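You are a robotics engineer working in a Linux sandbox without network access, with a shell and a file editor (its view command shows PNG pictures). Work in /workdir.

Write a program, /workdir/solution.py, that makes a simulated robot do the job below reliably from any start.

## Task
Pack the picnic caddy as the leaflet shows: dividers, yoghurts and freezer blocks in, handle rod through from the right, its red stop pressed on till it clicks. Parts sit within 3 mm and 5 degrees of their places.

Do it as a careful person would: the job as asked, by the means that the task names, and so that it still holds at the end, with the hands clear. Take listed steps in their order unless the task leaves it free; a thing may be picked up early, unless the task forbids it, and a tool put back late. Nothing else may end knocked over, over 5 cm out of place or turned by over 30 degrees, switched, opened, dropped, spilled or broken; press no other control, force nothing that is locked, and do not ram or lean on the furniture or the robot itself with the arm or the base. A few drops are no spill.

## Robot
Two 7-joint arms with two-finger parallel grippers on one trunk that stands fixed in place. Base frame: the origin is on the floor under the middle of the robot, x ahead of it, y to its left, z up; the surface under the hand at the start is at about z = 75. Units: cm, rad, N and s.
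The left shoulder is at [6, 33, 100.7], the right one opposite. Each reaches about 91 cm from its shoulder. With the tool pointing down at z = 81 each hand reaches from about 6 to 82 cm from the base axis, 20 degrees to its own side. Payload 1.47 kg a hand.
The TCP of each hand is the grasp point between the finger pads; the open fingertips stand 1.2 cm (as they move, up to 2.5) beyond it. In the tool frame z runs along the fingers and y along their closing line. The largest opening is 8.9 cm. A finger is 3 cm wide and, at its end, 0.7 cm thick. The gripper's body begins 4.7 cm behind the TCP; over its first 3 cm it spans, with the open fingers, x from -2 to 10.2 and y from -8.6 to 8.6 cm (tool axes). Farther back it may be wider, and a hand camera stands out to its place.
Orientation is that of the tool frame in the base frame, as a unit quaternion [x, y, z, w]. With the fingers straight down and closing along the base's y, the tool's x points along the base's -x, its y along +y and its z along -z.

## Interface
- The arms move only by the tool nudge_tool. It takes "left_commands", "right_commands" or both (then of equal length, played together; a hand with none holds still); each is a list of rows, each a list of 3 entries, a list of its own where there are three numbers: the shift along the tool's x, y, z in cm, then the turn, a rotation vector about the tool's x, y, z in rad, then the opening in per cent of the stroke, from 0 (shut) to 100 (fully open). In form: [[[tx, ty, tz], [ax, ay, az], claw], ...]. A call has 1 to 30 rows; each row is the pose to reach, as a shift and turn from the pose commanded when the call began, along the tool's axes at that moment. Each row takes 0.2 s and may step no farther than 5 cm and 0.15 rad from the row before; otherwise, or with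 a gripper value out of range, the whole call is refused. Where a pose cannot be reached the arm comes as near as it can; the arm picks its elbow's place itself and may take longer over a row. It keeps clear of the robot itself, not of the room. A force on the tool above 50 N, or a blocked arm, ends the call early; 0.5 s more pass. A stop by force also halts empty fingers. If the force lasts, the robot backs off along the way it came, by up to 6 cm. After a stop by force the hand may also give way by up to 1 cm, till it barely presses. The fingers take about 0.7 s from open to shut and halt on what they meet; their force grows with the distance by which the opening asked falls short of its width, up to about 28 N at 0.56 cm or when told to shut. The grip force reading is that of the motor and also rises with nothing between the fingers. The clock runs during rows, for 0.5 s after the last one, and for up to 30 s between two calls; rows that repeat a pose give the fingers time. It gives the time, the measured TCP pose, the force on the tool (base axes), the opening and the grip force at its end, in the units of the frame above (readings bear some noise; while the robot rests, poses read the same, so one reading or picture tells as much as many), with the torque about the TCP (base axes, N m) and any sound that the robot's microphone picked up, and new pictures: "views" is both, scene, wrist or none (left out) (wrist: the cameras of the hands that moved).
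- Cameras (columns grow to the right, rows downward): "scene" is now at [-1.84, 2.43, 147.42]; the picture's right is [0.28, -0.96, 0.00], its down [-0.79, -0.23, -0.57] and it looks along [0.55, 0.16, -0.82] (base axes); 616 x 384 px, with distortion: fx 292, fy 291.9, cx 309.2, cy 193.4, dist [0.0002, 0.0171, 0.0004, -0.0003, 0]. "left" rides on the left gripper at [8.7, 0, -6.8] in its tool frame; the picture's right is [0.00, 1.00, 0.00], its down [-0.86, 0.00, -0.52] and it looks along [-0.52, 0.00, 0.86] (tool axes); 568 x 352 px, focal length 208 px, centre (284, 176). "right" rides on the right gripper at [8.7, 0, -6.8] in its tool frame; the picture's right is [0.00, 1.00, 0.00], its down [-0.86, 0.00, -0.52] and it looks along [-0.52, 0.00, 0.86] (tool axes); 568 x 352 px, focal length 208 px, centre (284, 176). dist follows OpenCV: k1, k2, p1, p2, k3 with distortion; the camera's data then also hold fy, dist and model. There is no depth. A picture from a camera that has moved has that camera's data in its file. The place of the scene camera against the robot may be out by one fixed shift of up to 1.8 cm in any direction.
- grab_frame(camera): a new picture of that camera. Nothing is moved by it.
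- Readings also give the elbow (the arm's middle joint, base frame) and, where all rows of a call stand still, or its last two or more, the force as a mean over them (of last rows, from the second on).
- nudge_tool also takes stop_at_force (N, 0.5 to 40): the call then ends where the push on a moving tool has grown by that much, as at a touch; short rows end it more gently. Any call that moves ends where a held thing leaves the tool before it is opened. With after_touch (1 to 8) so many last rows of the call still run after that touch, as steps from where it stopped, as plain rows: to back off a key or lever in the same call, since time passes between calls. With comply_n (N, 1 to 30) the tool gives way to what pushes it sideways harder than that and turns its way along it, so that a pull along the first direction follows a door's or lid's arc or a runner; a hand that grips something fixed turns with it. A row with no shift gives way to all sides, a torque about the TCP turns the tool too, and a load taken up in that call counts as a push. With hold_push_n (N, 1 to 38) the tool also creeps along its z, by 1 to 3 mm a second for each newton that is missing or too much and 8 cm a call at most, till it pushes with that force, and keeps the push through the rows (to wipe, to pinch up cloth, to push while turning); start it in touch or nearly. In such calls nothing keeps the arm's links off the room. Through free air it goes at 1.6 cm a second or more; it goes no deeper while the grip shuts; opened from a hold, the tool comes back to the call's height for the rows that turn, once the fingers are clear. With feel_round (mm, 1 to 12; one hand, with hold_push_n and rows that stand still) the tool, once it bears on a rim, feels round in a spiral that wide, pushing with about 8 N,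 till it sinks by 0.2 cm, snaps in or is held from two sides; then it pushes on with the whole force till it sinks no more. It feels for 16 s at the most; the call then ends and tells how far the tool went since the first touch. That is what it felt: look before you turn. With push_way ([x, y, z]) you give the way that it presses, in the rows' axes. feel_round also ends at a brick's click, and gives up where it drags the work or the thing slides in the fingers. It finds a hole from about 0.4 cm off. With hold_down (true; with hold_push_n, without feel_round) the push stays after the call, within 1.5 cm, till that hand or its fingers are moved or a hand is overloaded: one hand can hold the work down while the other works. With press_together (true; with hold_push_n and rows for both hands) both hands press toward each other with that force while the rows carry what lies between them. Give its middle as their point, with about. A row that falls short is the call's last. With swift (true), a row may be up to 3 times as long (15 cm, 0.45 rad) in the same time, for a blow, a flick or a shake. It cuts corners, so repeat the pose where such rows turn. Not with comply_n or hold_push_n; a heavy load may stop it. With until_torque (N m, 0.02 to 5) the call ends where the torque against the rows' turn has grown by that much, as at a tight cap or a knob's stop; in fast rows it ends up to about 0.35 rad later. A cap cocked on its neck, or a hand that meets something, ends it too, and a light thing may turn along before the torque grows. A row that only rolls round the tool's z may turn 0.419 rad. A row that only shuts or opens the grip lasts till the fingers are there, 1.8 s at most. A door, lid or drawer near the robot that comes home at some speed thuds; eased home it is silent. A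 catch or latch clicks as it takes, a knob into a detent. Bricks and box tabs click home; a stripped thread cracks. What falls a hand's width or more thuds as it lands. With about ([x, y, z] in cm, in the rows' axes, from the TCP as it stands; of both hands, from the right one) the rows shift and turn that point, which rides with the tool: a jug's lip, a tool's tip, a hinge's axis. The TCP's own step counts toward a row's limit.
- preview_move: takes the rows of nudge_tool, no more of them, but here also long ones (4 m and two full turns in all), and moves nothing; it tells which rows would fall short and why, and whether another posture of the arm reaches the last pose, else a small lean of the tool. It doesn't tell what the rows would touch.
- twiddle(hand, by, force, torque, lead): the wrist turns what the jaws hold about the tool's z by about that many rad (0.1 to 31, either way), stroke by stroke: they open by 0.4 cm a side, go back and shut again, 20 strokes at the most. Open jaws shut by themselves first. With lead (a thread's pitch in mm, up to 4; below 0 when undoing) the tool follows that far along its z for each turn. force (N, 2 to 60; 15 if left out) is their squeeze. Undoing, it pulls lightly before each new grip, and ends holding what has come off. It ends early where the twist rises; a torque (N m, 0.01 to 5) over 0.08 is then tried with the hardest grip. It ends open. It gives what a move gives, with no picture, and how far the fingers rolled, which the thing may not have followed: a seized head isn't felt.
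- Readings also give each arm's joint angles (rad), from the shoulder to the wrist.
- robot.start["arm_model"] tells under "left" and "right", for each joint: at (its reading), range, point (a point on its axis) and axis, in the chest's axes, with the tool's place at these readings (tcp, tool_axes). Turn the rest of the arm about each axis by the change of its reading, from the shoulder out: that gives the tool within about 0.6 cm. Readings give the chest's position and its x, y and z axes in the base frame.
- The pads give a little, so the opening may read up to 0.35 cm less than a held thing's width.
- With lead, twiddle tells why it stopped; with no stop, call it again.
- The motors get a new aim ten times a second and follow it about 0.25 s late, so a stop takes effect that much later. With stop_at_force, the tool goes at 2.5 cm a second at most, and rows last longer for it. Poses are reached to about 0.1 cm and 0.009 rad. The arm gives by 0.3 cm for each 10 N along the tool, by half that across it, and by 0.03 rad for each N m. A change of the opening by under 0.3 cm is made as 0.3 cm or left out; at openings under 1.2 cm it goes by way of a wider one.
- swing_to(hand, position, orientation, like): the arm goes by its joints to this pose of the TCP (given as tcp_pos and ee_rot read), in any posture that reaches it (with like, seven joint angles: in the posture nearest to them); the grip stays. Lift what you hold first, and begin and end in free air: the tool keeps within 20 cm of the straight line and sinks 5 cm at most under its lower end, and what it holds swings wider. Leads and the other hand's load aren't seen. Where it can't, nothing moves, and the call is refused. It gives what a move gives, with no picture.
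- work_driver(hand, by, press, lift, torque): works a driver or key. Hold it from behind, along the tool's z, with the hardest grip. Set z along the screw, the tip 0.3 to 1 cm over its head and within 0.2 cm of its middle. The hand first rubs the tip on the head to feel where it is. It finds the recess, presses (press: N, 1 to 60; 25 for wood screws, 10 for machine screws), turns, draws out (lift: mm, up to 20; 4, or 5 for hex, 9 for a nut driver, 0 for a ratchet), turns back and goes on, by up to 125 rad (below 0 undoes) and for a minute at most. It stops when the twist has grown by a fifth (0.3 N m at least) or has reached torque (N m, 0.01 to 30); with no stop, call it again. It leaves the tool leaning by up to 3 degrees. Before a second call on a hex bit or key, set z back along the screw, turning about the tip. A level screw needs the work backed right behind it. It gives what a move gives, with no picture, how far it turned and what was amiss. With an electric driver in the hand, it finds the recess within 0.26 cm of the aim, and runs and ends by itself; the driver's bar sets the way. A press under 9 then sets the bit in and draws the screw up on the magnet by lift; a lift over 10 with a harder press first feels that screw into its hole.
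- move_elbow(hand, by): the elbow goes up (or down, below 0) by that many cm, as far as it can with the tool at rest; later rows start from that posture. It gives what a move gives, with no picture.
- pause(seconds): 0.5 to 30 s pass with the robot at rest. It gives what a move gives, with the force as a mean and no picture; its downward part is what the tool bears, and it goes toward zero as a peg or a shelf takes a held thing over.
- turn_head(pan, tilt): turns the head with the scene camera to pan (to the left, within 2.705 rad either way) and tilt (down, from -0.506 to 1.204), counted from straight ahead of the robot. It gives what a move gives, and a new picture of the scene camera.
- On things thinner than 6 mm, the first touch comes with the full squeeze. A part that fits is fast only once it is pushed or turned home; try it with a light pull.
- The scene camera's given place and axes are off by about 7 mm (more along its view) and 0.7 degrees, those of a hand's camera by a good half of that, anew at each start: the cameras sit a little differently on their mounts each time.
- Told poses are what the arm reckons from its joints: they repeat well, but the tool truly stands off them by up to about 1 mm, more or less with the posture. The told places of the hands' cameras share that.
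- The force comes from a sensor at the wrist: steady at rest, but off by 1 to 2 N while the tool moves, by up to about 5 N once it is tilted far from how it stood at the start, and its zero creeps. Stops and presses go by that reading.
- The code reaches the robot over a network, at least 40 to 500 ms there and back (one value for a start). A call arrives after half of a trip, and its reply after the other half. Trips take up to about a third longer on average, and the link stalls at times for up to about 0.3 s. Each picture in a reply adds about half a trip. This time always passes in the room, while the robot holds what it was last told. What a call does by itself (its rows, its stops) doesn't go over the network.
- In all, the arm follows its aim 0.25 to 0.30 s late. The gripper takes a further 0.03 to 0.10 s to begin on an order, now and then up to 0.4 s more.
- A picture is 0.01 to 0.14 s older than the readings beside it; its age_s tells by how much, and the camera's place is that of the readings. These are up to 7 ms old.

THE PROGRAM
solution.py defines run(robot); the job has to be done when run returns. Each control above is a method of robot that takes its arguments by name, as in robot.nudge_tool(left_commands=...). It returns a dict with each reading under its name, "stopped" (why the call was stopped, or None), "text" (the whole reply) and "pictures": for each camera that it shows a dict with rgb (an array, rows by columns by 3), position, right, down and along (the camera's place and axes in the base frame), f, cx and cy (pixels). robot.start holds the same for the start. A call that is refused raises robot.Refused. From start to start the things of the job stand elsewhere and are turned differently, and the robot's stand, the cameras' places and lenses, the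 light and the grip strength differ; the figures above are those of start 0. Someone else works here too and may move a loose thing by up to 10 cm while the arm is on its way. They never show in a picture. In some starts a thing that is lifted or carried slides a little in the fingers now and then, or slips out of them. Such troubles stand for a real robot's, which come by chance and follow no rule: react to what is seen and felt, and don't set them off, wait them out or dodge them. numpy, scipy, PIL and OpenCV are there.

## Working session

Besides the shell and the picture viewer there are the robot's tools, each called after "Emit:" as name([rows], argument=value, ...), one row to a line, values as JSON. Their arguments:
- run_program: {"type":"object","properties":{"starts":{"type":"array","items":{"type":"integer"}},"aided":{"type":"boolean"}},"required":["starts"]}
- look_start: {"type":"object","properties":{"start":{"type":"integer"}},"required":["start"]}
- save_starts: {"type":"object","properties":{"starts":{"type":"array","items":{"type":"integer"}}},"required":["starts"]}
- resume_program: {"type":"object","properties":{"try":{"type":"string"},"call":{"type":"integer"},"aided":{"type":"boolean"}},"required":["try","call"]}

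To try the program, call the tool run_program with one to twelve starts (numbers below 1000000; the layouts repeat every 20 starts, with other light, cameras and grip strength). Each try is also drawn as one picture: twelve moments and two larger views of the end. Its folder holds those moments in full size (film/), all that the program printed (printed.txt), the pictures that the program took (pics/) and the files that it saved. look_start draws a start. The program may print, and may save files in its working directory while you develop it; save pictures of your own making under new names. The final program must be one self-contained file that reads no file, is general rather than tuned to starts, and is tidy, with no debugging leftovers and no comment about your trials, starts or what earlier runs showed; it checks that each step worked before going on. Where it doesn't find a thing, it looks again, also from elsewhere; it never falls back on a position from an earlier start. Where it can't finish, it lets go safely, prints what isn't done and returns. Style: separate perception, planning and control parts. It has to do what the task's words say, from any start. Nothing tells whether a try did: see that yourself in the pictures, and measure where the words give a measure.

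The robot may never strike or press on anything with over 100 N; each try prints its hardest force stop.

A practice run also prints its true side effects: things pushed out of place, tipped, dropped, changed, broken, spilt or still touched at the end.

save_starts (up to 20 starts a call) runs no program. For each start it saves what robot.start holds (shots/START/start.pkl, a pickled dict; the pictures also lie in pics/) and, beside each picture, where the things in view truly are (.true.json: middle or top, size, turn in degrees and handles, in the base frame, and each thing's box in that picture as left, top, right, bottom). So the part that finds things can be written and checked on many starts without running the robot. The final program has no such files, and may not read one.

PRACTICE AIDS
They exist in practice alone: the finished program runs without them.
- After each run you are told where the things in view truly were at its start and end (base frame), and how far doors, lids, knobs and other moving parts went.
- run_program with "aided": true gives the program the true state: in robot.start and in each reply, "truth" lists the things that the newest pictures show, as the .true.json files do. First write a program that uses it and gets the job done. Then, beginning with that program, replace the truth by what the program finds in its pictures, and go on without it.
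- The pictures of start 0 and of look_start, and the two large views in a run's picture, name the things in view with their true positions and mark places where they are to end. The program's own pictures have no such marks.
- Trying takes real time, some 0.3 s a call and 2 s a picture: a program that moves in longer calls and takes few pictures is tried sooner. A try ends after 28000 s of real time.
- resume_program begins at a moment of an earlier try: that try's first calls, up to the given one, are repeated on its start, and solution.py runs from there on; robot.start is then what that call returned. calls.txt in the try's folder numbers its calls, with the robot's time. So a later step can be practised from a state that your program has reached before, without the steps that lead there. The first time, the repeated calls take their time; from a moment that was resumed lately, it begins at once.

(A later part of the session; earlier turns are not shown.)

```bash
cd /workdir; cat src/a_geom.py src/b_kit.py
```

```text
from collections import namedtuple
from functools import lru_cache, partial
from itertools import product

import cv2
import numpy as np
from scipy.linalg import block_diag
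from scipy.ndimage import maximum_filter
from scipy.spatial import ConvexHull
from scipy.spatial.transform import Rotation

# Lengths are in cm and angles in degrees, unless a name or a docstring says otherwise.
# A pose is a 4 x 4 matrix.

# ======================================================================================
# Geometry
# ======================================================================================

X, Y, Z = np.eye(3)


class Trouble(Exception):
    """A step did not work out."""


def unit(v):
    v = np.asarray(v, float)
    return v / np.maximum(np.linalg.norm(v, axis=-1, keepdims=True), 1e-12)


def rotation(vector):
    return Rotation.from_rotvec(np.array(vector, float)).as_matrix()


def rotvec(matrix):
    return Rotation.from_matrix(matrix[:3, :3]).as_rotvec()


def pose(position=(0, 0, 0), matrix=np.eye(3)):
    result = np.eye(4)
    result[:3, :3], result[:3, 3] = matrix[:3, :3], position
    return result


def shift(x=0.0, y=0.0, z=0.0):
    return pose((x, y, z))


def turn(axis, degrees):
    return pose(matrix=rotation(np.radians(degrees) * np.asarray(axis, float)))


def flat(x, y, z, yaw):
    return shift(x, y, z) @ turn(Z, yaw)


def inverse(frame):
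    return pose(-frame[:3, :3].T @ frame[:3, 3], frame[:3, :3].T)


def apply(frame, points):
    return np.asarray(points, float) @ frame[:3, :3].T + frame[:3, 3]


def adjoint(frame):
    """Turns a small shift and turn in a frame's own axes into one in its parent's."""
    axes = frame[:3, :3]
    return np.block([[axes, np.cross(frame[:3, 3], axes.T).T], [np.zeros((3, 3)), axes]])


def moved(frame, offset):
    """The frame shifted along the base's axes."""
    return pose(frame[:3, 3] + offset, frame)


def yaw_of(frame):
    return float(np.degrees(np.arctan2(frame[1, 0], frame[0, 0])))


def wrap(angle, period=360.0):
    return (angle + period / 2) % period - period / 2


def angle_between(a, b):
    return float(np.degrees(np.arccos(np.clip(unit(a) @ unit(b), -1, 1))))


def gap(a, b):
    """Distance and angle between two poses."""
    return (float(np.linalg.norm(a[:3, 3] - b[:3, 3])),
            float(np.degrees(np.linalg.norm(rotvec(inverse(a) @ b)))))


def box(xs, ys, zs):
    return np.array([(x, y, z) for x in xs for y in ys for z in zs], float)


def ring(radius, z, count):
    angles = np.arange(count) * 2 * np.pi / count
    return np.c_[radius * np.cos(angles), radius * np.sin(angles), np.full(count, z)]


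def blunt_box(xs, ys, zs, chamfer):
    inner = [np.array(span) + [chamfer, -chamfer] for span in (xs, ys, zs)]
    return np.vstack([box(xs, *inner[1:]), box(inner[0], ys, inner[2]), box(*inner[:2], zs)])


class Solids:
    """A union of convex solids, each given by its corners."""

    def __init__(self, corners):
        self.corners = [np.asarray(c, float) for c in corners]
        hulls = [np.unique(ConvexHull(c).equations.round(5), axis=0) for c in self.corners]
        self.planes = np.tile([0.0, 0, 0, -1], (len(hulls), max(map(len, hulls)), 1))
        for row, hull in zip(self.planes, hulls):
            row[:len(hull)] = hull
        self.normals = self.planes[..., :3].reshape(-1, 3).T.astype('f4')
        self.low, self.high = np.vstack(self.corners).min(0), np.vstack(self.corners).max(0)

    def depth(self, points):
        """Roughly the signed distance of each point from the surface, below 0 inside."""
        heights = (points @ self.normals).reshape(len(points), *self.planes.shape[:2])
        return (heights + self.planes[..., 3]).max(2).min(1)

    def may_block(self, eye, points):
        """Whether the line from the eye to each point passes through the bounding box."""
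        crossings = (np.array([self.low, self.high]) - eye)[:, None] / (points - eye + 1e-9)
        return np.maximum(crossings.min(0).max(1), 0) < np.minimum(crossings.max(0).min(1), 1)

    def blocks(self, eye, points, margin=0.08):
        """Whether the line from the eye to each point passes through a solid."""
        rays = (points - eye).astype('f4')
        rate = (rays @ self.normals).reshape(len(points), *self.planes.shape[:2])
        rate[rate == 0] = 1e-9
        crossing = -(self.planes[..., :3] @ eye + self.planes[..., 3]).astype('f4') / rate
        enter = np.where(rate < 0, crossing, 0).max(2)
        leave = np.where(rate > 0, crossing, 1).min(2)
        length = np.linalg.norm(rays, axis=1)[:, None]
        return ((np.minimum(leave, 1) - np.maximum(enter, 0)) * length > margin).any(1)


class Shape(Solids):
    """Solids together with points along the edges that a camera can see."""

    def __init__(self, corners, spacing=0.4, rims=(), profile=None):
        super().__init__(corners)
        self.profile, self.spacing = profile, spacing
        found = [] if profile is not None else [self._sharp_edges()]
        for radius, frame in rims:
            circle = ring(radius, 0, max(16, int(2 * np.pi * radius / spacing)))
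            found.append((apply(frame, circle), unit(np.cross(Z, circle)) @ frame[:3, :3].T))
        self.points, self.tangents = (np.vstack(part) for part in zip(*found))
        hoops = [ring(radius, z, 8) for a, b in zip(profile or [], (profile or [])[1:])
                 for radius, z in np.linspace(a, b, 2 + int((b[1] - a[1]) / 1.2))[1:-1]]
        self.skeleton = np.vstack([self.points, *self.corners, *hoops])

    def _sharp_edges(self):
        points, tangents = [], []
        for corners in self.corners:
            hull = ConvexHull(corners)
            for face, neighbours in enumerate(hull.neighbors):
                for other in neighbours[neighbours > face]:
                    if hull.equations[face, :3] @ hull.equations[other, :3] < 0.999:
                        a, b = corners[np.intersect1d(hull.simplices[face], hull.simplices[other])]
                        count = max(1, round(np.linalg.norm(b - a) / self.spacing))
                        points.append(a + np.outer((np.arange(count) + 0.5) / count, b - a))
                        tangents.append(np.tile(unit(b - a), (count, 1)))
        points, tangents = np.vstack(points), np.vstack(tangents)
        across = unit(np.cross(tangents, [0.31, 0.57, 0.76]))
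        filled = np.mean([self.depth(points + 0.02 * (c * across + s * np.cross(tangents, across))) < 0
                          for c, s, _ in ring(1, 0, 20)], axis=0)
        return points[filled < 0.42], tangents[filled < 0.42]

    def edges(self, eye):
        """Edge points and their tangents, with the outline of a round shape seen from the eye."""
        points, tangents = [self.points], [self.tangents]
        profile = self.profile or []
        for (r0, z0), (r1, z1) in zip(profile, profile[1:]):
            if z1 - z0 < 0.3:
                continue
            cosine = (r0 + (r1 - r0) / (z1 - z0) * (eye[2] - z0)) / max(np.hypot(*eye[:2]), 1e-6)
            if abs(cosine) >= 1:
                continue
            count = max(1, round((z1 - z0) / self.spacing))
            for side in (-1, 1):
                angle = np.arctan2(eye[1], eye[0]) + side * np.arccos(cosine)
                out = np.array([np.cos(angle), np.sin(angle), 0])
                a, b = r0 * out + z0 * Z, r1 * out + z1 * Z
                points.append(a + np.outer((np.arange(count) + 0.5) / count, b - a))
                tangents.append(np.tile(unit(b - a), (count, 1)))
        return np.vstack(points), np.vstack(tangents)


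def turned_shape(profile, rims, spacing):
    """A shape that is round about its z axis, from (radius, height) pairs."""
    slices = [np.vstack([ring(r0, z0, 16), ring(r1, z1, 16)])
              for (r0, z0), (r1, z1) in zip(profile, profile[1:]) if z1 > z0]
    circles = [(profile[i][0], shift(z=profile[i][1])) for i in rims]
    return Shape(slices, spacing, circles, profile)


# ======================================================================================
# The kit and the gripper
# ======================================================================================
# The caddy's frame lies on the table under its middle: x to the right and y to the back,
# for someone who faces its label. Every part's frame lies in the part's middle.

CADDY_HALF_LENGTH, CADDY_HALF_WIDTH = 12.14, 6.24
GABLE_INSIDE, WALL_INSIDE, LINER = 11.49, 5.75, 0.3
WALL_TOP, FLOOR_TOP = 5.48, 0.7
GROOVE_WIDTH, GROOVES = 0.6, (-5.68, 0.0, 5.68)
HOLE_HEIGHT, HOLE_RADIUS, CADDY_HEIGHT = 14.04, 0.74, 15.8
DIVIDER_HEIGHT, DIVIDER_THICKNESS = 4.8, 0.5
ROD_TIP, ROD_SHOULDER, ROD_NECK, ROD_END = -13.5, -12.4, 12.1, 13.5
TABLE_TOP, TRAY_FLOOR, TRAY_RIM, ROD_CRADLE = 75.0, 0.4, 1.2, 0.48


def caddy_shape():
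    half, wide, slot = CADDY_HALF_LENGTH, CADDY_HALF_WIDTH, GROOVE_WIDTH / 2
    ear = [(1.72, 11.0)] + [(1.72 * c, CADDY_HEIGHT - 1.72 * (1 - s)) for c, s, _ in ring(1, 0, 24)[:7]]
    roof = [(wide, 0), (wide, 5.83), (1.7, 12.28)]
    corners = [box((-half, half), (-wide, wide), (0, FLOOR_TOP))]
    holes = []
    stops = [-GABLE_INSIDE - slot, *GROOVES, GABLE_INSIDE + slot]
    for s in (-1, 1):
        faces = (s * GABLE_INSIDE, s * half)
        for outline in (roof, ear):
            corners.append([(x, t * y, z) for x in faces for y, z in outline for t in (-1, 1)])
        holes += [(HOLE_RADIUS, shift(x, 0, HOLE_HEIGHT) @ turn(Y, 90)) for x in faces]
        corners.append(box((-half, half), (s * WALL_INSIDE, s * wide), (0, WALL_TOP)))
        for a, b in zip(stops, stops[1:]):
            corners.append(box((a + slot, b - slot), (s * (WALL_INSIDE - LINER), s * WALL_INSIDE),
                               (0, WALL_TOP)))
        for t in (-1, 1):
            corners.append(box((s * (GABLE_INSIDE - LINER), s * GABLE_INSIDE),
                               (t * slot, t * WALL_INSIDE), (0, WALL_TOP)))
    return Shape(corners, 0.5, holes)


def divider_shape(length, slots, side):
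    """A plate along x, with slots from its middle to its upper (side 1) or lower edge."""
    faces, edge, slot = np.array([-0.5, 0.5]) * DIVIDER_THICKNESS, side * DIVIDER_HEIGHT / 2, 0.29
    stops = [-length / 2 - slot, *slots, length / 2 + slot]
    teeth = [box((a + slot, b - slot), faces, (0, edge)) for a, b in zip(stops, stops[1:])]
    return Shape([box((-length / 2, length / 2), faces, (0, -edge))] + teeth, 0.3)


def tray_shape():
    outline = [(15 - 1.2 * (1 - c), 10.5 - 1.2 * (1 - s)) for c, s, _ in ring(1, 0, 12)[:4]]
    floor = [(i * x, j * y, z) for x, y in outline for i in (-1, 1) for j in (-1, 1) for z in (0, TRAY_FLOOR)]
    rims = [box((-14, 14), (s * 10.1, s * 10.5), (0, TRAY_RIM)) for s in (-1, 1)]
    rims += [box((s * 14.6, s * 15), (-9.5, 9.5), (0, TRAY_RIM)) for s in (-1, 1)]
    return Shape([floor] + rims, 1.0)


def clips_shape():
    """What holds the dividers and the rod on the left tray."""
    clips = [(x, 3.2, 0.65) for x in (-11.1, -3.7, 3.7, 11.1)] + [(x, -1.8, 0.65) for x in (-11.1, -3.7)]
    clips += [(x, y, half) for x in (-8.4, 8.4) for y, half in ((8.0, 0.65), (-7.2, 1.15))]
    return Shape([box((x - 0.7, x + 0.7), (y - half, y + half), (0, 2.0)) for x, y, half in clips], 0.7)


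YOGHURT = turned_shape([(1.72, -4.9), (1.86, -3.65), (2.24, -1.75), (2.19, -0.2), (2.37, 4.0), (2.35, 4.9)],
                       (0, 5), 0.4)
SHAPES = {
    'caddy': caddy_shape(),
    'tray': tray_shape(),
    'clips': clips_shape(),
    'backdrop': Shape([box((-80, 80), (22.0, 26), (0, 18)), box((-80, 80), (25.5, 45), (0, 28))], 20),
    'short divider': divider_shape(11.4, (0.0,), 1),
    'long divider': divider_shape(22.8, GROOVES, -1),
    'freezer block': Shape([blunt_box((-2.17, 2.17), (-2.17, 2.17), (-4.85, 3.97), 0.24),
                            np.vstack([ring(0.88, 3.9, 12), ring(0.88, 4.85, 12)])], 0.45),
    'grape yoghurt': YOGHURT,
    'orange yoghurt': YOGHURT,
    'rod': turned_shape([(0.3, ROD_TIP), (0.41, ROD_TIP + 0.12), (0.41, ROD_SHOULDER), (0.55, ROD_SHOULDER),
                         (0.675, ROD_SHOULDER + 0.13), (0.675, ROD_NECK), (1.125, ROD_NECK),
                         (1.125, ROD_END - 0.35), (0.8, ROD_END)], (0, 1, 4, 6, 7, 8), 0.3),
    'stop': turned_shape([(1.15, -0.9), (1.15, 0.62), (0.87, 0.9)], (0, 1, 2), 0.2),
}

WIDTHS = {'caddy': 0.8, 'short divider': 0.5, 'long divider': 0.5, 'freezer block': 4.34,
          'grape yoghurt': 4.48, 'orange yoghurt': 4.65, 'rod': 1.35, 'stop': 2.3}
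COUNTS = {'freezer block': 2, 'grape yoghurt': 3, 'orange yoghurt': 3, 'long divider': 1, 'short divider': 3,
          'rod': 1, 'stop': 1}


def cell(kind, column, row):
    return shift(5.68 * (column - 2.5), 2.84 * row, FLOOR_TOP - SHAPES[kind].low[2])


def rod_place(tip):
    """The rod's pose in line with the holes, with its tip at this x."""
    return shift(tip - ROD_TIP, 0, HOLE_HEIGHT) @ turn(Y, 90)


def stop_place(short):
    """The stop's pose in line with the threaded rod, this far short of home."""
    return shift(ROD_SHOULDER + 0.04 - 0.9 - short, 0, HOLE_HEIGHT - 0.065) @ turn(Y, -90)


BACK, FRONT = 1, -1
DIVIDERS = ([('short divider', flat(x, 0, FLOOR_TOP + DIVIDER_HEIGHT / 2, 90)) for x in GROOVES]
            + [('long divider', shift(z=FLOOR_TOP + DIVIDER_HEIGHT / 2))])
ITEMS = [(kind, cell(kind, column, row)) for kind, row, columns in (
    ('freezer block', BACK, (2,)), ('freezer block', FRONT, (3,)),
    ('grape yoghurt', BACK, (1, 3, 4)), ('orange yoghurt', FRONT, (1, 2, 4))) for column in columns]
ROD_HOME, STOP_HOME = rod_place(CADDY_HALF_LENGTH - ROD_NECK + ROD_TIP), stop_place(0)
PLACES = DIVIDERS + ITEMS + [('rod', ROD_HOME), ('stop', STOP_HOME)]

FULL_OPENING = 8.89
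PAD_HALF_WIDTH, PAD_THICKNESS, PAD_LENGTH = 1.5, 0.65, 3.8
PAD_MIDDLE = 1.6 * Z
CAMERA_PLACE = np.array([8.7, 0, -6.8])


def fingertip(opening):
    """How far the fingertips stand beyond the TCP; they swing on links."""
    return float(np.sqrt(5.5 ** 2 - (opening / 2 - 0.9) ** 2) - 2.95)


def gripper_corners(opening):
    """The gripper in its tool frame: the two pads first, the camera last."""
    half, tip = opening / 2, fingertip(opening)
    knuckle, knuckle_z = np.interp(opening, (0, 2.5, 5.2, 8.9), (5.1, 5.9, 6.9, 8.3)), -3.7 - 0.35 * opening
    pads, links = [], []
    for s in (-1, 1):
        pads.append(box((-PAD_HALF_WIDTH, PAD_HALF_WIDTH), (s * half, s * (half + PAD_THICKNESS)),
                        (tip - PAD_LENGTH, tip)))
        links.append(box((-0.85, 0.85), (s * (half + 0.3), s * (half + 1.3)), (tip - 4.5, tip - 1.0)))
        outline = [(half + 0.3, tip - 3.8), (half + 1.7, tip - 3.8), (knuckle, knuckle_z),
                   (4.5, -8.5), (1.5, -8.5), (0.9 + 0.3 * half, -4.7)]
        links.append([(x, s * y, z) for y, z in outline for x in (-1.3, 1.3)])
    body = np.vstack([box((-2.3, 2.9), (-5, 5), (-4.7,)), box((-3.6, 3.6), (-5, 5), (-11, -16))])
    return pads + links + [body, box((-5.5, -2), (-2, 2), (-7.5, -12)), box((6.5, 10.2), (-2, 2), (-6.2, -9.5))]


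WRIST = box((-4.5, 4.5), (-4.5, 4.5), (-16, -28))


@lru_cache(None)
def gripper_shape(opening):
    """The gripper with the wrist behind it."""
    return Shape(gripper_corners(opening) + [WRIST], 0.5)


def arm_solids(tool, opening, elbow, with_camera):
    """A gripper and the forearm that leads to it, in the tool frame."""
    forearm = np.vstack([joint + box(*[(-6, 6)] * 3) for joint in (-25 * Z, apply(inverse(tool), elbow))])
    return Solids(gripper_corners(opening)[:None if with_camera else -1] + [WRIST, forearm])
```

```bash
cd /workdir; cat src/c_fit.py
```

```text
# ======================================================================================
# Perception: cameras and model fitting
# ======================================================================================

HANDS = ('left', 'right')
OPPONENT = np.array([[0.33, 0.34, 0.33], [0.8, -0.8, 0.0], [0.4, 0.4, -0.8]], 'f4')

# Hue and its tolerance, then the least and the greatest depth of colour, against the table's white.
TINTS = {
    'tray': (150, 30, 0.07, 0.28),
    'caddy': (-63, 9, 0.27, 0.75),
    'label': (-130, 30, 0.14, 1.0),
    'short divider': (-72, 10, 0.14, 0.40),
    'long divider': (-72, 10, 0.14, 0.40),
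    'freezer block': (148, 16, 0.28, 2.0),
    'grape yoghurt': (24, 38, 0.14, 2.0),
    'orange yoghurt': (-57, 15, 0.22, 2.0),
    'rod': (-43, 12, 0.22, 0.65),
    'stop': (-6, 12, 0.5, 2.0),
}


class Mount:
    """What is known of one camera: the error of its told place, and its colour cast."""

    def __init__(self, spread):
        self.error = np.eye(4)
        self.spread = np.array(spread, float)
        self.gains = np.ones(3, 'f4')


class View:
    """One picture, with the camera's pose and the state of both hands."""

    def __init__(self, name, picture, mount, tools, openings, elbows):
        self.name, self.mount, self.tools = name, mount, tools
        self.rgb = np.asarray(picture['rgb'])
        axes = np.array([picture[key] for key in ('right', 'down', 'along')], float).T
        self.told = pose(picture['position'], Rotation.from_matrix(axes).as_matrix())
        self.focal = np.array([picture['f'], picture.get('fy', picture['f'])], float)
        self.centre = np.array([picture['cx'], picture['cy']], float) - 0.5
        if picture.get('dist') is not None:
            lens = np.array([[self.focal[0], 0, self.centre[0]], [0, self.focal[1], self.centre[1]], [0, 0, 1]])
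            self.rgb = cv2.undistort(self.rgb, lens, np.array(picture['dist'], float))
        self.size = np.array(self.rgb.shape[1::-1])
        self.colours = self.rgb.astype('f4') @ OPPONENT.T
        self.wobble, self.likenesses = np.eye(4), {}
        self.arms = [(arm_solids(tools[hand], openings[hand], elbows[hand], hand != name), tools[hand])
                     for hand in HANDS]

    @property
    def camera(self):
        return self.told @ self.mount.error @ self.wobble

    def project(self, points):
        """Pixels of points in the base frame, and whether they fall inside the picture."""
        local = apply(inverse(self.camera), points)
        pixels = local[..., :2] / np.maximum(local[..., 2:], 0.1) * self.focal + self.centre
        inside = (local[..., 2] > 1) & ((pixels > 3) & (pixels < self.size - 4)).all(-1)
        return pixels, inside

    def rays(self, pixels):
        local = (np.asarray(pixels, float) - self.centre) / self.focal
        return np.concatenate([local, np.ones_like(local[..., :1])], -1) @ self.camera[:3, :3].T

    def likeness(self, kind):
        """How much each pixel has the colour of a kind of thing, from 0 to 1."""
        if kind not in self.likenesses:
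            logs = np.log(cv2.GaussianBlur(self.rgb.astype('f4'), (0, 0), 0.7) * self.mount.gains + 12)
            red, blue = logs[..., 0] - logs[..., 1], logs[..., 2] - logs[..., 1]
            hue, tolerance, least, greatest = TINTS[kind]
            depth = np.hypot(red, blue)
            margins = ((tolerance - np.abs(wrap(np.degrees(np.arctan2(blue, red)) - hue))) / 6,
                       (depth - least) / 0.05, (greatest - depth) / 0.1)
            self.likenesses[kind] = np.clip(np.minimum.reduce(margins) + 0.5, 0, 1)
        return self.likenesses[kind]

    def on_level(self, pixels, height):
        """Where the pixels' rays meet a horizontal plane."""
        rays, eye = self.rays(pixels), self.camera[:3, 3]
        return eye + rays * ((height - eye[2]) / np.minimum(rays[..., 2:], -1e-3))


class Body:
    """A thing with a pose: in the base frame, a hand's tool frame or another body's frame."""

    def __init__(self, kind, frame, carrier=None):
        self.kind, self.shape, self.pose, self.carrier = kind, SHAPES[kind], frame, carrier
        self.support, self.tint, self.shown, self.origin = 0.0, 0.0, False, frame

    def at(self, tools=None):
        """The pose in the base frame, with the hands at these poses."""
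        if self.carrier in HANDS:
            return tools[self.carrier] @ self.pose
        return self.carrier.at(tools) @ self.pose if self.carrier else self.pose

    def stiffness(self, spread):
        """Inverse covariance in the body's axes, of a spread in its carrier's axes.

        A held body turns about the pads, any other about its own origin. A round one keeps its spin.
        """
        pivot = PAD_MIDDLE if self.carrier in HANDS else self.pose[:3, 3]
        rates = adjoint(shift(*-pivot) @ self.pose) / spread[:, None]
        return rates.T @ rates + np.diag([0, 0, 0, 0, 0, 1e7 * bool(self.shape.profile)])


def sample(image, pixels, method=cv2.INTER_LINEAR):
    pixels = pixels.astype('f4')
    return cv2.remap(image, pixels[..., 0], pixels[..., 1], method)


def holder(body):
    """The hand that carries a body, if any."""
    return holder(body.carrier) if isinstance(body.carrier, Body) else body.carrier


def hidden(view, points, others, margin=0.08):
    """Which points in the base frame lie behind an arm or one of the bodies."""
    result = np.zeros(len(points), bool)
    eye = view.camera[:3, 3]
    for solids, frame in view.arms + [(body.shape, body.at(view.tools)) for body in others]:
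        back = inverse(frame)
        local_eye, local = apply(back, eye), apply(back, points)
        near = ~result & solids.may_block(local_eye, local)
        if near.any():
            result[near] = solids.blocks(local_eye, local[near], margin)
    return result


class Trace:
    """The edge points of a body that one view shows."""

    def __init__(self, view, body, others):
        self.view, self.body = view, body
        frame, eye = body.at(view.tools), view.camera[:3, 3]
        local_eye = apply(inverse(frame), eye)
        points, tangents = body.shape.edges(local_eye)
        keep = view.project(apply(frame, points))[1]
        keep[keep] = ~body.shape.blocks(local_eye, points[keep])
        points, tangents = points[keep], tangents[keep]
        rays = points - local_eye
        sideways = unit(np.cross(rays, tangents)) * np.linalg.norm(rays, axis=1)[:, None] / view.focal[0]
        keep = np.abs((unit(rays) * tangents).sum(1)) < 0.97
        for offset in (-2, 2):
            keep &= ~hidden(view, apply(frame, points + offset * sideways), others, 0.3)
        covered = [body.shape.blocks(local_eye, local_eye + 3 * (rays + offset * sideways), 0.0)
                   for offset in (-0.7, 0.7)]
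        tangents = np.where((covered[1] & ~covered[0])[:, None], -tangents, tangents)
        self.points, self.tangents = points[keep], tangents[keep]
        self.outline = (covered[0] != covered[1])[keep]

    def place(self):
        """Camera-frame points, pixels and pixel normals, which point outward on the outline."""
        view = self.view
        frame = inverse(view.camera) @ self.body.at(view.tools)
        local = apply(frame, self.points)
        normals = unit(np.cross(local, self.tangents @ frame[:3, :3].T)[:, :2])
        return local, local[:, :2] / local[:, 2:] * view.focal + view.centre, normals, frame

    def measure(self, reach):
        """Look along each normal for the edge; keep where it is and how distinct."""
        _, pixels, normals, _ = self.place()
        step = 0.5 if reach < 5 else 1.0
        offsets = np.arange(-np.ceil(reach / step) - 2, np.ceil(reach / step) + 3) * step
        along = normals[:, ::-1] * [1, -1]
        profile = 0
        for tap in (-1.2, 0, 1.2):
            at = ((pixels + tap * along)[:, None] + offsets[:, None] * normals[:, None]).astype('f4')
            profile = profile + cv2.remap(self.view.colours, at[..., 0], at[..., 1], cv2.INTER_CUBIC,
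                                          borderMode=cv2.BORDER_REPLICATE) / 3
        slope = np.linalg.norm(profile[:, 2:] - profile[:, :-2], axis=2) / (2 * step)
        before, middle, after = slope[:, :-2], slope[:, 1:-1], slope[:, 2:]
        peaks = np.where((middle >= before) & (middle > after), middle, 0)
        best = (peaks * np.exp(-0.5 * (offsets[2:-2] / (0.6 * reach)) ** 2)).argmax(1)
        a, b, c = (values[np.arange(len(best)), best] for values in (before, peaks, after))
        found = offsets[2:-2][best] + step * np.clip(0.5 * (a - c) / np.minimum(a - 2 * b + c, -1e-6), -0.5, 0.5)
        self.targets = pixels + found[:, None] * normals
        self.strength = b ** 2 / (b ** 2 + 8.0 ** 2)

    def linearise(self):
        """Residuals in pixels, and their rates for a small motion of the body and of the camera."""
        local, pixels, normals, frame = self.place()
        lateral = normals * self.view.focal / local[:, 2:]
        rate = np.c_[lateral, -(lateral * local[:, :2]).sum(1) / local[:, 2]]
        turned = rate @ frame[:3, :3]
        return (((self.targets - pixels) * normals).sum(1),
                np.c_[turned, np.cross(self.points, turned)], -np.c_[rate, np.cross(local, rate)])


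def spreads(x, y, z, about_x, about_y, about_z):
    return np.array([x, y, z, *np.radians([about_x, about_y, about_z])])


VIEW_WOBBLE = spreads(0.05, 0.05, 0.05, 0.1, 0.1, 0.1)
LEAST_SUPPORT, AMPLE_SUPPORT = 0.55, 0.92


def fit(views, free, others=(), mounts=(), reaches=(4, 3, 2, 2, 1.5)):
    """Move bodies, and camera mounts, till the bodies' edges lie on those in the views.

    free maps each body to how far it may be from its present pose, along and about its
    carrier's axes. Each body's support becomes the share of its outline that was found in place,
    or less where its colour is lacking.
    """
    slots = ([(body, 'pose', body.stiffness(spread)) for body, spread in free.items()]
             + [(mount, 'error', np.diag(mount.spread ** -2)) for mount in mounts]
             + [(view, 'wobble', np.diag(VIEW_WOBBLE ** -2)) for view in views])
    index = {id(owner): np.arange(6 * i, 6 * i + 6) for i, (owner, _, _) in enumerate(slots)}
    for view in views:
        view.wobble = np.eye(4)
    origins = [np.eye(4) if field == 'error' else getattr(owner, field) for owner, field, _ in slots]
    stiffness = block_diag(*[block for _, _, block in slots])
    everything = list(dict.fromkeys([*free, *others]))
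    for reach in reaches:
        traces = [Trace(view, body, [other for other in everything if other is not body])
                  for view in views for body in free]
        traces = [trace for trace in traces if len(trace.points) > 3]
        for trace in traces:
            trace.measure(reach)
        for scale in (0.6 * reach, 0.3 * reach, 0.25 * reach):
            strays = [inverse(origin) @ getattr(owner, field) for origin, (owner, field, _) in zip(origins, slots)]
            matrix = stiffness.copy()
            vector = -stiffness @ np.concatenate([np.r_[stray[:3, 3], rotvec(stray)] for stray in strays])
            for trace in traces:
                residual, by_body, by_camera = trace.linearise()
                weight = trace.strength * np.where(trace.outline, 1.0, 0.4) / (1 + (residual / scale) ** 2)
                terms = [(trace.body, by_body), (trace.view, by_camera), (trace.view.mount, by_camera),
                         (trace.body.carrier, by_body @ adjoint(inverse(trace.body.pose)))]
                columns = np.concatenate([index[id(owner)] for owner, _ in terms if id(owner) in index])
                rates = np.hstack([rate for owner, rate in terms if id(owner) in index])
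                matrix[np.ix_(columns, columns)] += rates.T @ (weight[:, None] * rates)
                vector[columns] += rates.T @ (weight * residual)
            for (owner, field, _), step in zip(slots, np.linalg.solve(matrix, vector).reshape(-1, 6)):
                setattr(owner, field, getattr(owner, field) @ pose(step[:3], rotation(step[3:])))
    for body in free:
        own = [trace for trace in traces if trace.body is body]
        body.tint, body.shown = tint(own), sum(trace.outline.sum() for trace in own) > 20
        body.support = support(own) * min(1.0, 0.4 + 4 * body.tint)
    return traces


def runs_lengthwise(shape, tangents):
    return np.abs(tangents[:, np.argmax(shape.high - shape.low)]) > 0.8


def tint(traces):
    """The share of the pixels just inside an outline that have the body's colour."""
    total, count = 0.0, 1e-6
    for trace in traces:
        _, pixels, normals, _ = trace.place()
        total += sample(trace.view.likeness(trace.body.kind), (pixels - 2 * normals)[None])[0] @ trace.outline
        count += trace.outline.sum()
    return float(total / count)


def support(traces):
    """The share of an outline that was found in place.

    Its ends count as much as its long sides, and each view about as much as any other.
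    """
    total, weight = 0.0, 1e-6
    for trace in traces:
        hits = (np.abs(trace.linearise()[0]) < 1.0) & (trace.strength > 0.15)
        lengthwise = runs_lengthwise(trace.body.shape, trace.tangents)
        for group in (hits[trace.outline & lengthwise], hits[trace.outline & ~lengthwise]):
            total += group.sum() / (len(group) + 15)
            weight += len(group) / (len(group) + 15)
    return float(total / weight)


def edge_maps(view, blur):
    """For each of eight directions, how distinct an edge across it lies within so many pixels."""
    colours = cv2.GaussianBlur(view.colours, (0, 0), 0.8)
    across, down = (cv2.Sobel(colours, -1, dx, 1 - dx, scale=0.125) for dx in (1, 0))
    whole = (across ** 2 + down ** 2).sum(2) + 1e-6
    maps = []
    for c, s, _ in ring(1, 0, 16)[:8]:
        share = ((c * across + s * down) ** 2).sum(2)
        maps.append(cv2.dilate((share / (share + 5.0 ** 2) * (share / whole) ** 3).astype('f4'),
                               np.ones((2 * blur + 1,) * 2)))
    return np.array(maps)


def scan(views, body, others, count=3):
    """The likeliest poses of a body that slid and turned a little: on the table, or between the pads."""
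    plane = shift(*PAD_MIDDLE) @ turn(X, 90) if body.carrier in HANDS else pose(body.pose[:3, 3])
    in_plane = inverse(plane) @ body.pose
    radius = np.linalg.norm(apply(in_plane, body.shape.skeleton)[:, :2], axis=1).max()
    spins = body.shape.profile and abs(in_plane[2, 2]) > 0.95
    angles = np.linspace(-24, 24, 2 * round(1.7 * radius) + 1) if not spins else [0.0]
    slides = np.stack(np.meshgrid(*[np.linspace(-2, 2, 21)] * 2, [0], indexing='ij'), -1).reshape(-1, 3)
    scores = np.zeros((len(angles), len(slides)))
    for view in views:
        trace, frame = Trace(view, body, others), body.at(view.tools) @ inverse(in_plane)
        if trace.outline.sum() < 10:
            continue
        maps = edge_maps(view, int(np.ceil(0.1 * view.focal[0] / gap(frame, view.camera)[0])))
        points, tangents = trace.points[trace.outline], trace.tangents[trace.outline]
        lengthwise = runs_lengthwise(body.shape, tangents)
        weights = 1 / (np.where(lengthwise, lengthwise.sum(), (~lengthwise).sum()) + 15)
        for row, angle in zip(scores, angles):
            turned = frame @ turn(Z, angle) @ in_plane
            ways = view.project(apply(turned, points + 0.1 * tangents))[0] - view.project(apply(turned, points))[0]
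            directions = np.round(np.arctan2(ways[:, 0], -ways[:, 1]) * 8 / np.pi).astype(int) % 8
            pixels, inside = view.project(apply(turned, points) + (slides @ frame[:3, :3].T)[:, None])
            columns, lines = np.moveaxis(np.where(inside[..., None], pixels.round(), 0).astype(int), -1, 0)
            row += (maps[directions, lines, columns] * inside) @ weights
    scores = scores.reshape(len(angles), 21, 21)
    peaks = np.argwhere(scores >= maximum_filter(scores, 5))
    return [plane @ shift(*slides[21 * i + j]) @ turn(Z, angles[k]) @ in_plane
            for k, i, j in sorted(peaks, key=lambda peak: -scores[tuple(peak)])[:count]]


def apparent_shift(views, body, frame):
    """By how many pixels a body would move in the views, at the most, if it had another pose."""
    change = inverse(body.pose) @ frame
    points = [body.shape.low * Z, body.shape.high * Z] if body.shape.profile else np.vstack(body.shape.corners)
    shifts = [0.0]
    for view in views:
        (a, inside), (b, _) = (view.project(apply(body.at(view.tools) @ t, points)) for t in (np.eye(4), change))
        shifts += list(np.linalg.norm(a - b, axis=1)[inside])
    return max(shifts)


def try_around(views, body, origin, others, spread, margin):
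    """Fit a body anew from the likeliest poses near one; keep a fit that is plainly another, and better by a margin."""
    first = body.pose
    fits = [(body.support + margin, body.pose, body.support, body.tint)]
    body.pose = origin
    for body.pose in scan(views, body, others):
        fit(views, {body: spread}, others, reaches=(4, 3, 2, 1.5))
        if body.shown and apparent_shift(views, body, first) > 3:
            fits.append((body.support, body.pose, body.support, body.tint))
    _, body.pose, body.support, body.tint = max(fits, key=lambda option: option[0])
    body.shown = True
```

```bash
cd /workdir; cat src/d_find.py
```

```text
# ======================================================================================
# Perception: finding things by their colour and shape
# ======================================================================================

YAW_STEPS = {'tray': 3, 'caddy': 5, 'short divider': 6, 'long divider': 3, 'rod': 2.5}
ON_A_TRAY = ('freezer block', 'grape yoghurt', 'orange yoghurt', 'short divider')
UPSIDE_DOWN = turn(X, 180)
RESTING = spreads(0.6, 0.6, 0.04, 0.2, 0.2, 4)
PROPPED = spreads(0.6, 0.6, 0.6, 4, 4, 4)


def pixel_grid(view):
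    return np.stack(np.meshgrid(*map(np.arange, view.size)), -1)


def balance_white(view):
    """Take the camera's colour cast from the bright, nearly grey pixels at the table's level."""
    spots = view.on_level(pixel_grid(view)[::3, ::3], TABLE_TOP)
    colours = view.rgb[::3, ::3][(np.abs(spots[..., :2] - [42, 15]) < [20, 50]).all(-1)].astype('f4')
    colours = colours[(colours.max(1) < 250) & (colours.min(1) > 0.8 * colours.max(1))]
    if len(colours) > 100:
        colours = colours[colours.sum(1) >= np.median(colours.sum(1))]
        view.mount.gains = np.median(colours.mean(1, keepdims=True) / colours, axis=0)


def free_range(view, kind, known):
    """For each pixel, how far it sees before a known body; 0 on the arms, and on bodies with the kind's colour."""
    ranges, eye = np.full(view.rgb.shape[:2], 500, 'f4'), view.camera[:3, 3]
    things = [(*arm, True) for arm in view.arms]
    things += [(body.shape, body.at(view.tools), body.kind == kind) for body in known if body.kind != 'tray']
    for solids, frame, masked in things:
        own = np.full_like(ranges, 500)
        pieces = [apply(frame, corners) for corners in solids.corners]
        for reach, points in sorted(((np.linalg.norm(p - eye, axis=1).max(), p) for p in pieces), key=lambda p: -p[0]):
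            if (apply(inverse(view.camera), points)[:, 2] > 0.5).all():
                cv2.fillConvexPoly(own, cv2.convexHull(view.project(points)[0].round().astype(np.int32)), reach)
        covered = own < 500
        if masked or view.likeness(kind)[covered].sum() > 0.12 * covered.sum():
            own[covered] = 0
        ranges = np.minimum(ranges, own)
    for cover in ON_A_TRAY if kind == 'tray' else ():
        ranges[view.likeness(cover) > 0.5] = 0
    return cv2.erode(ranges, np.ones((3, 3)))


class Evidence:
    """How much the views speak for a kind of thing at points in space; 0.2 where they don't see."""

    def __init__(self, kind, views, known):
        self.kind = kind
        self.layers = [(view, np.dstack([view.likeness(kind), free_range(view, kind, known)])) for view in views]

    def __call__(self, points):
        like, seen = 0.005, 0.025
        for view, image in self.layers:
            pixels, inside = view.project(points)
            colour, free = np.moveaxis(sample(image, pixels, cv2.INTER_NEAREST), -1, 0)
            distance = np.linalg.norm(points - view.camera[:3, 3], axis=-1)
            weight = inside * (distance < free) * (30 / distance) ** 2
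            like, seen = like + weight * colour, seen + weight
        return like / seen


def attitudes(kind, fallen):
    """The ways, up to a half turn, in which a kind of thing stands or lies."""
    if kind == 'rod' or fallen:
        tipped = turn(X if 'divider' in kind else Y, 90)
        return [turn(Z, yaw) @ tipped for yaw in np.arange(0, 180, YAW_STEPS.get(kind, 12))]
    if kind == 'freezer block':
        return [turn(Z, yaw) for yaw in range(0, 90, 10)]
    return [turn(Z, yaw) for yaw in np.arange(0, 180, YAW_STEPS.get(kind, 180))]


@lru_cache(None)
def filling(shape, count):
    """Points inside a shape. They crowd toward its ends, which alone tell where it lies along its length."""
    points = shape.low + (shape.high - shape.low) * np.random.default_rng(0).beta(0.6, 0.6, (8000, 3))
    return points[shape.depth(points) < 0][:count]


def probes(shape, attitude, cell):
    """The pose of a shape at rest on a level, points inside it, and points just beside it."""
    corners = apply(attitude, np.vstack(shape.corners))
    frame = moved(attitude, -corners[:, 2].min() * Z)
    inside = apply(frame, filling(shape, round(400 * cell ** 1.5 + 50)))
    beside, random = inside.copy(), np.random.default_rng(0)
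    for index, point in enumerate(beside):
        axis, side = index % 2, index % 4 // 2 * 2 - 1
        point[axis] = side * (np.abs(corners[:, axis]).max() + random.uniform(1, 3.5) * cell)
    return frame, inside, beside


def candidates(evidence, area, count, fallen=False, floor=TABLE_TOP):
    """The likeliest poses, with their scores, at rest on a floor within an area that is given by its corners."""
    kind = evidence.kind
    shape, cell = SHAPES[kind], 0.8 if kind in ('tray', 'caddy') else 0.4
    rim = int(np.linalg.norm(np.maximum(-shape.low, shape.high)[:2 if kind == 'tray' else 3]) / cell) + 8
    xs, ys = (np.arange(low - rim * cell, high + rim * cell, cell) for low, high in zip(*area))
    grid = np.stack(np.meshgrid(xs, ys, [floor], indexing='ij'), -1)[:, :, 0]

    @lru_cache(None)
    def level(height):
        return evidence(grid + (TRAY_FLOOR + height * cell) * Z)

    def mean_at(points):
        return sum(level(k)[rim + i:len(xs) - rim + i, rim + j:len(ys) - rim + j]
                   for i, j, k in np.round(points / cell).astype(int)) / len(points)

    turns = attitudes(kind, fallen)
    frame, inside, beside = probes(shape, turns[0], cell)
    spins = [attitude @ inverse(turns[0]) for attitude in turns]
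    scores = np.array([mean_at(apply(spin, inside)) - 0.7 * mean_at(apply(spin, beside)) for spin in spins])
    best = scores.max(0)
    peaks = np.argwhere((best >= cv2.dilate(best, np.ones((7, 7)))) & (best > max(0.15, 0.4 * best.max())))
    peaks = sorted(peaks, key=lambda peak: -best[tuple(peak)])[:count]
    return [(float(best[i, j]), moved(spins[scores[:, i, j].argmax()] @ frame, grid[rim + i, rim + j]))
            for i, j in peaks]


def leaning(evidence, frame):
    """The score and the pose, near a given one and at any slant, that has a shape most in its colour."""
    random, points = np.random.default_rng(0), filling(SHAPES[evidence.kind], 120) @ frame[:3, :3].T
    mean, spread = np.zeros(6), np.diag(spreads(1.2, 1.2, 1.5, 20, 20, 12) ** 2)
    for _ in range(20):
        draws = random.multivariate_normal(mean, spread, 200)
        placed = points @ Rotation.from_rotvec(-draws[:, 3:]).as_matrix() + (frame[:3, 3] + draws[:, :3])[:, None]
        scores = (evidence(placed) * (placed[..., 2] > TABLE_TOP)).mean(1) - 0.03 * (draws[:, 3:] ** 2).sum(1)
        best = draws[np.argsort(-scores)[:30]]
        mean, spread = best.mean(0), 0.6 * np.cov(best.T) + 0.4 * spread
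    return float(scores.max()), pose(frame[:3, 3] + mean[:3], rotation(mean[3:]) @ frame[:3, :3])


def floor_under(frame, known):
    """The height of the tray or the table under a pose."""
    on_tray = any((np.abs(apply(inverse(body.pose), frame[:3, 3])) < body.shape.high)[:2].all()
                  for body in known if body.kind == 'tray')
    return TABLE_TOP + TRAY_FLOOR * on_tray


def overlap(body, others):
    """Whether a body takes up room that one of the others has."""
    points = apply(body.at(), filling(body.shape, 150))
    return any(np.mean(other.shape.depth(apply(inverse(other.at()), points)) < 0) > 0.06
               for other in others if other.kind != 'tray' and not holder(other))


def variants(kind, frame):
    """Poses that the colour alone hardly tells from a given one."""
    frames = [frame]
    if kind == 'freezer block':
        frames += [frame @ turn(Z, 30), frame @ turn(Z, -30)]
    if kind == 'rod':
        frames += [moved(frame, ROD_CRADLE * Z)]
    if kind in ('rod', 'stop') or frame[2, 2] < 0.7:
        frames += [frame @ UPSIDE_DOWN for frame in frames]
    return frames


def merit(body):
    return body.support + 0.5 * body.tint - 0.05 * (body.pose[2, 2] < -0.9)


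def best_fit(kind, frame, views, known, spread):
    """The body that fits the views best, of those at about a pose."""
    bodies = [Body(kind, variant) for variant in variants(kind, frame)]
    near = sorted(views, key=lambda view: -fame(view, bodies[0]))[:4]
    for body in bodies:
        fit(near, {body: spread}, known, reaches=(8, 5, 3, 2))
        if 0.4 < body.support < AMPLE_SUPPORT and (kind == 'rod' or 'divider' in kind):
            try_around(near, body, body.pose, known, spread, 0.0)
        if not stands(body):
            fit(near, {body: PROPPED}, known)
    return max(bodies, key=merit)


def choose(bodies, known, count, least):
    """The best of some fitted bodies that are clearly seen, and clear of each other."""
    found = []
    for body in sorted(bodies, key=merit, reverse=True):
        if merit(body) > least and len(found) < count and not overlap(body, known + found):
            found.append(body)
    return found


def grounded(frame, known):
    """A pose that was found at the table's level, raised onto the tray if it lies over one."""
    return moved(frame, (floor_under(frame, known) - TABLE_TOP) * Z)


def find(kind, views, area, known, count):
    """Up to count further bodies of a kind that rest in the usual way within an area."""
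    seeds = candidates(Evidence(kind, views, known), area, count + 2)
    return choose([best_fit(kind, grounded(frame, known), views, known, RESTING) for _, frame in seeds], known, count, 1.0)


def find_fallen(kind, views, floors, known, count):
    """Up to count further bodies of a kind that lie or lean anyhow; floors pairs areas with their heights."""
    evidence = Evidence(kind, views, known)
    seeds = [(score, grounded(frame, known)) for (area, floor), fallen in product(floors, (False, True))
             for score, frame in candidates(evidence, area, count + 1, fallen, floor)]
    frames = [frame for _, frame in sorted(seeds, key=lambda seed: -seed[0])[:count + 3]]
    leans = sorted((leaning(evidence, frame) for frame in frames), key=lambda lean: -lean[0])
    frames = frames[:count + 1] + [frame for _, frame in leans[:count + 1]]
    return choose([best_fit(kind, frame, views, known, PROPPED) for frame in frames], known, count, 0.9)


def fame(view, body):
    """How large and how whole a view would show a body."""
    frame = body.at(view.tools)
    inside = view.project(apply(frame, body.shape.skeleton))[1]
    return inside.mean() / np.linalg.norm(frame[:3, 3] - view.camera[:3, 3])


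def stands(body):
    return abs(body.pose[2, 2]) > 0.97
```

```bash
cd /workdir; cat src/d_table.py
```

```text
# ======================================================================================
# Perception: the state of the table
# ======================================================================================

REACHABLE = ((22, -70), (72, 70))
HELD = spreads(0.15, 0.1, 0.15, 0.6, 1.5, 0.6)
SEATED = spreads(0.04, 0.04, 0.02, 0.2, 0.2, 0.3)


def label_score(views, frame, bodies):
    """How much the front wall of a caddy at this pose looks like the label; 0.2 where it isn't seen."""
    points = apply(frame, box(np.linspace(-3.5, 3.5, 8), (-CADDY_HALF_WIDTH - 0.1,), np.linspace(2.3, 3.8, 4)))
    total, weight = 0.2 * 0.05, 0.05
    for view in views:
        pixels, inside = view.project(points)
        toward = view.camera[:3, 3] - points
        area = np.maximum(0, unit(toward) @ -frame[:3, 1] - 0.15) * 30 ** 2 / (toward ** 2).sum(1)
        area *= inside & ~hidden(view, points, bodies)
        total += np.mean(area * sample(view.likeness('label'), pixels[None])[0])
        weight += np.mean(area)
    return total / weight


def misfit(kind, frame, place):
    """How far a pose is off a part's place, in units of the 3 mm and 5 degrees that are allowed."""
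    offset = inverse(place) @ frame
    angle = angle_between(offset[:3, 2], Z)
    if 'divider' in kind or kind == 'freezer block':
        angle = np.hypot(angle, wrap(yaw_of(offset), 180 if 'divider' in kind else 90))
    return float(max(np.linalg.norm(offset[:3, 3]) / 0.3, angle / 5))


class Table:
    """What the pictures have shown of the two trays, the caddy and the parts."""

    def __init__(self):
        self.mounts = {hand: Mount(spreads(0.4, 0.4, 0.5, 0.6, 0.6, 0.6)) for hand in HANDS}
        self.mounts['scene'] = Mount(spreads(1.2, 1.2, 1.2, 0.8, 0.8, 0.8))
        self.trays, self.caddy, self.parts = [], None, []
        self.clues = []

    @property
    def bodies(self):
        return [*self.trays, *filter(None, [self.caddy]), *self.parts]

    @property
    def frame(self):
        """On the table midway between the trays, with x toward the right one and y to the back."""
        left, right = (tray.pose[:3, 3] for tray in self.trays)
        return flat(*(left + right)[:2] / 2, TABLE_TOP, np.degrees(np.arctan2(*(right - left)[1::-1])))

    @property
    def half_gap(self):
        return gap(*(tray.pose for tray in self.trays))[0] / 2 - SHAPES['tray'].high[0]

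    def area(self, beyond, front, back):
        """Corners of the area that reaches so far beyond the trays' inner edges, and around their middles."""
        half = self.half_gap + beyond
        corners = apply(self.frame, box((-half, half), (-front, back), (0,)))[:, :2]
        return corners.min(0), corners.max(0)

    def obstacles(self, *apart_from):
        """The resting bodies, and the room kept for the leaflet and whatever else stands at the back."""
        fixtures = [Body('backdrop', self.frame), Body('clips', self.trays[0].pose)]
        return [body for body in self.bodies if body not in apart_from and not holder(body)] + fixtures

    def of_kind(self, kind):
        return [part for part in self.parts if part.kind == kind]

    def missing(self):
        return [kind for kind, count in COUNTS.items() if len(self.of_kind(kind)) < count]

    def held_by(self, hand):
        return next((body for body in self.bodies if body.carrier == hand), None)

    def seated(self, kind, place, limit):
        """The part of a kind that sits at a place in the caddy, within a limit of misfit."""
        return next((part for part in self.of_kind(kind)
                     if part.carrier is self.caddy and misfit(kind, part.pose, place) < limit), None)

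    def spare(self, kind):
        """The parts of a kind that are neither held nor in one of their places."""
        placed = [self.seated(kind, place, 4) for other, place in PLACES if other == kind]
        return [part for part in self.of_kind(kind) if part not in placed and not holder(part)]

    def rest(self, part, frame):
        """Note that a part rests at a pose in the base frame; in the caddy it moves with that."""
        local = inverse(self.caddy.pose) @ frame
        reach = CADDY_HALF_LENGTH + ROD_END * (local[2, 3] > 12)
        inside = part is not self.caddy and (np.abs(local[:2, 3]) < [reach, CADDY_HALF_WIDTH]).all()
        part.pose, part.carrier = (local, self.caddy) if inside else (frame, None)

    def forget(self, part, tools):
        self.parts.remove(part)
        self.clues.append(part.at(tools)[:3, 3])

    def sketch(self, views):
        """Roughly place the trays, and the caddy between them."""
        frames = [frame for _, frame in candidates(Evidence('tray', views, []), REACHABLE, 6)]
        frames = frames[:1] + [frame for frame in frames if gap(frame, frames[0])[0] > 40][:1]
        if len(frames) < 2:
            raise Trouble('the two trays were not found')
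        self.trays = [Body('tray', pose(frame[:3, 3], frame @ turn(Z, 180 * (frame[1, 0] > 0))))
                      for frame in sorted(frames, key=lambda frame: -frame[1, 3])]
        self.caddy = Body('caddy', self.spot_caddy(views))

    def spot_caddy(self, views):
        others = [part for part in self.parts if part.carrier is not self.caddy]
        found = candidates(Evidence('caddy', views, others), self.area(0, 8, 17), 1)
        if not found:
            raise Trouble('the caddy was not found')
        return found[0][1]

    def calibrate(self, views, scene):
        """From views all round: find everything, and with it how each camera sits on its mount."""
        mounts = [self.mounts[hand] for hand in HANDS]
        self.parts = []
        self.sketch(views + [scene])
        fit(views, {body: RESTING for body in self.bodies}, [], mounts, (12, 8, 6, 4, 3, 2))
        self.add_missing(views)
        fit(views, {body: RESTING if stands(body) else PROPPED for body in [self.caddy, *self.parts]},
            self.trays, mounts, (4, 3, 2, 1.5))
        if self.caddy.support < LEAST_SUPPORT:
            raise Trouble('the caddy was not seen clearly')
        fit([scene], {body: SEATED for body in self.bodies}, [], [scene.mount], (12, 8, 5, 3, 2))
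        self.caddy.pose = max((self.caddy.pose, self.caddy.pose @ turn(Z, 180)),
                              key=lambda frame: label_score(views + [scene], frame, self.bodies))

    def add_missing(self, views, fallen=False):
        """Find parts that are missing: those that rest in the usual way, or else those that have fallen."""
        area = self.area(37, 13, 17)
        corners = apply(self.caddy.pose, self.caddy.shape.skeleton)[:, :2]
        floors = [(area, TABLE_TOP)] + [((corners.min(0), corners.max(0)), TABLE_TOP + level) for level in (5.1, 10.1)]
        for kind in self.missing():
            count = COUNTS[kind] - len(self.of_kind(kind))
            for part in (find_fallen(kind, views, floors, self.bodies, count) if fallen
                         else find(kind, views, area, self.bodies, count)):
                self.parts.append(part)
                self.rest(part, self.squared(part))

    def squared(self, part):
        """A part's pose with a set spin: for a standing yoghurt or block nearest to the trays', for the rod x down."""
        if part.kind == 'rod':
            return part.pose @ turn(Z, np.degrees(np.arctan2(-part.pose[2, 1], -part.pose[2, 0])))
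        if part.kind not in dict(ITEMS) or not stands(part):
            return part.pose
        off = yaw_of(part.pose) - yaw_of(self.trays[1].pose)
        return part.pose @ turn(Z, wrap(off, 90) - off if part.kind == 'freezer block' else -off)

    def confirm(self, views, *bodies):
        """Follow bodies that are about where they were thought to be; gives those that aren't."""
        free = {body: play(body) for body in bodies}
        if self.caddy in bodies:
            free = {**{part: SEATED for part in self.parts if part.carrier is self.caddy}, **free}
        before = {body: body.pose for body in free}
        fit(views, free, self.bodies, reaches=(4, 3, 2, 1.5))
        for body in bodies:
            boxed_in = body.carrier is self.caddy and body.kind != 'rod'
            if body.shown and body.support < AMPLE_SUPPORT and not boxed_in:
                others = [other for other in self.bodies if other is not body]
                try_around(views, body, before[body], others, play(body), 0.1)
        astray = [body for body in bodies if body.support < LEAST_SUPPORT]
        for body in free:
            if body in astray or body not in bodies:
                body.pose = before[body]
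        return astray

    def track(self, views, *bodies):
        for body in self.confirm(views, *bodies):
            raise Trouble(f'the {body.kind} is not where it was')

    def review(self, views):
        """Check all that the views show: follow the caddy wherever it went, forget parts that are gone."""
        if self.confirm(views, self.caddy) and self.caddy.shown:
            frame = self.spot_caddy(views)
            self.caddy.pose = min((frame, frame @ turn(Z, 180)), key=lambda option: gap(option, self.caddy.pose)[1])
            self.confirm(views, self.caddy)
        fixed = [self.seated(kind, place, 1) for kind, place in DIVIDERS]
        resting = [part for part in self.parts if not holder(part) and part not in fixed]
        for part in self.confirm(views, *resting):
            if part.shown:
                self.forget(part, None)


def play(body):
    """How far a body may be from where it is thought to be."""
    return HELD if body.carrier in HANDS else RESTING
```

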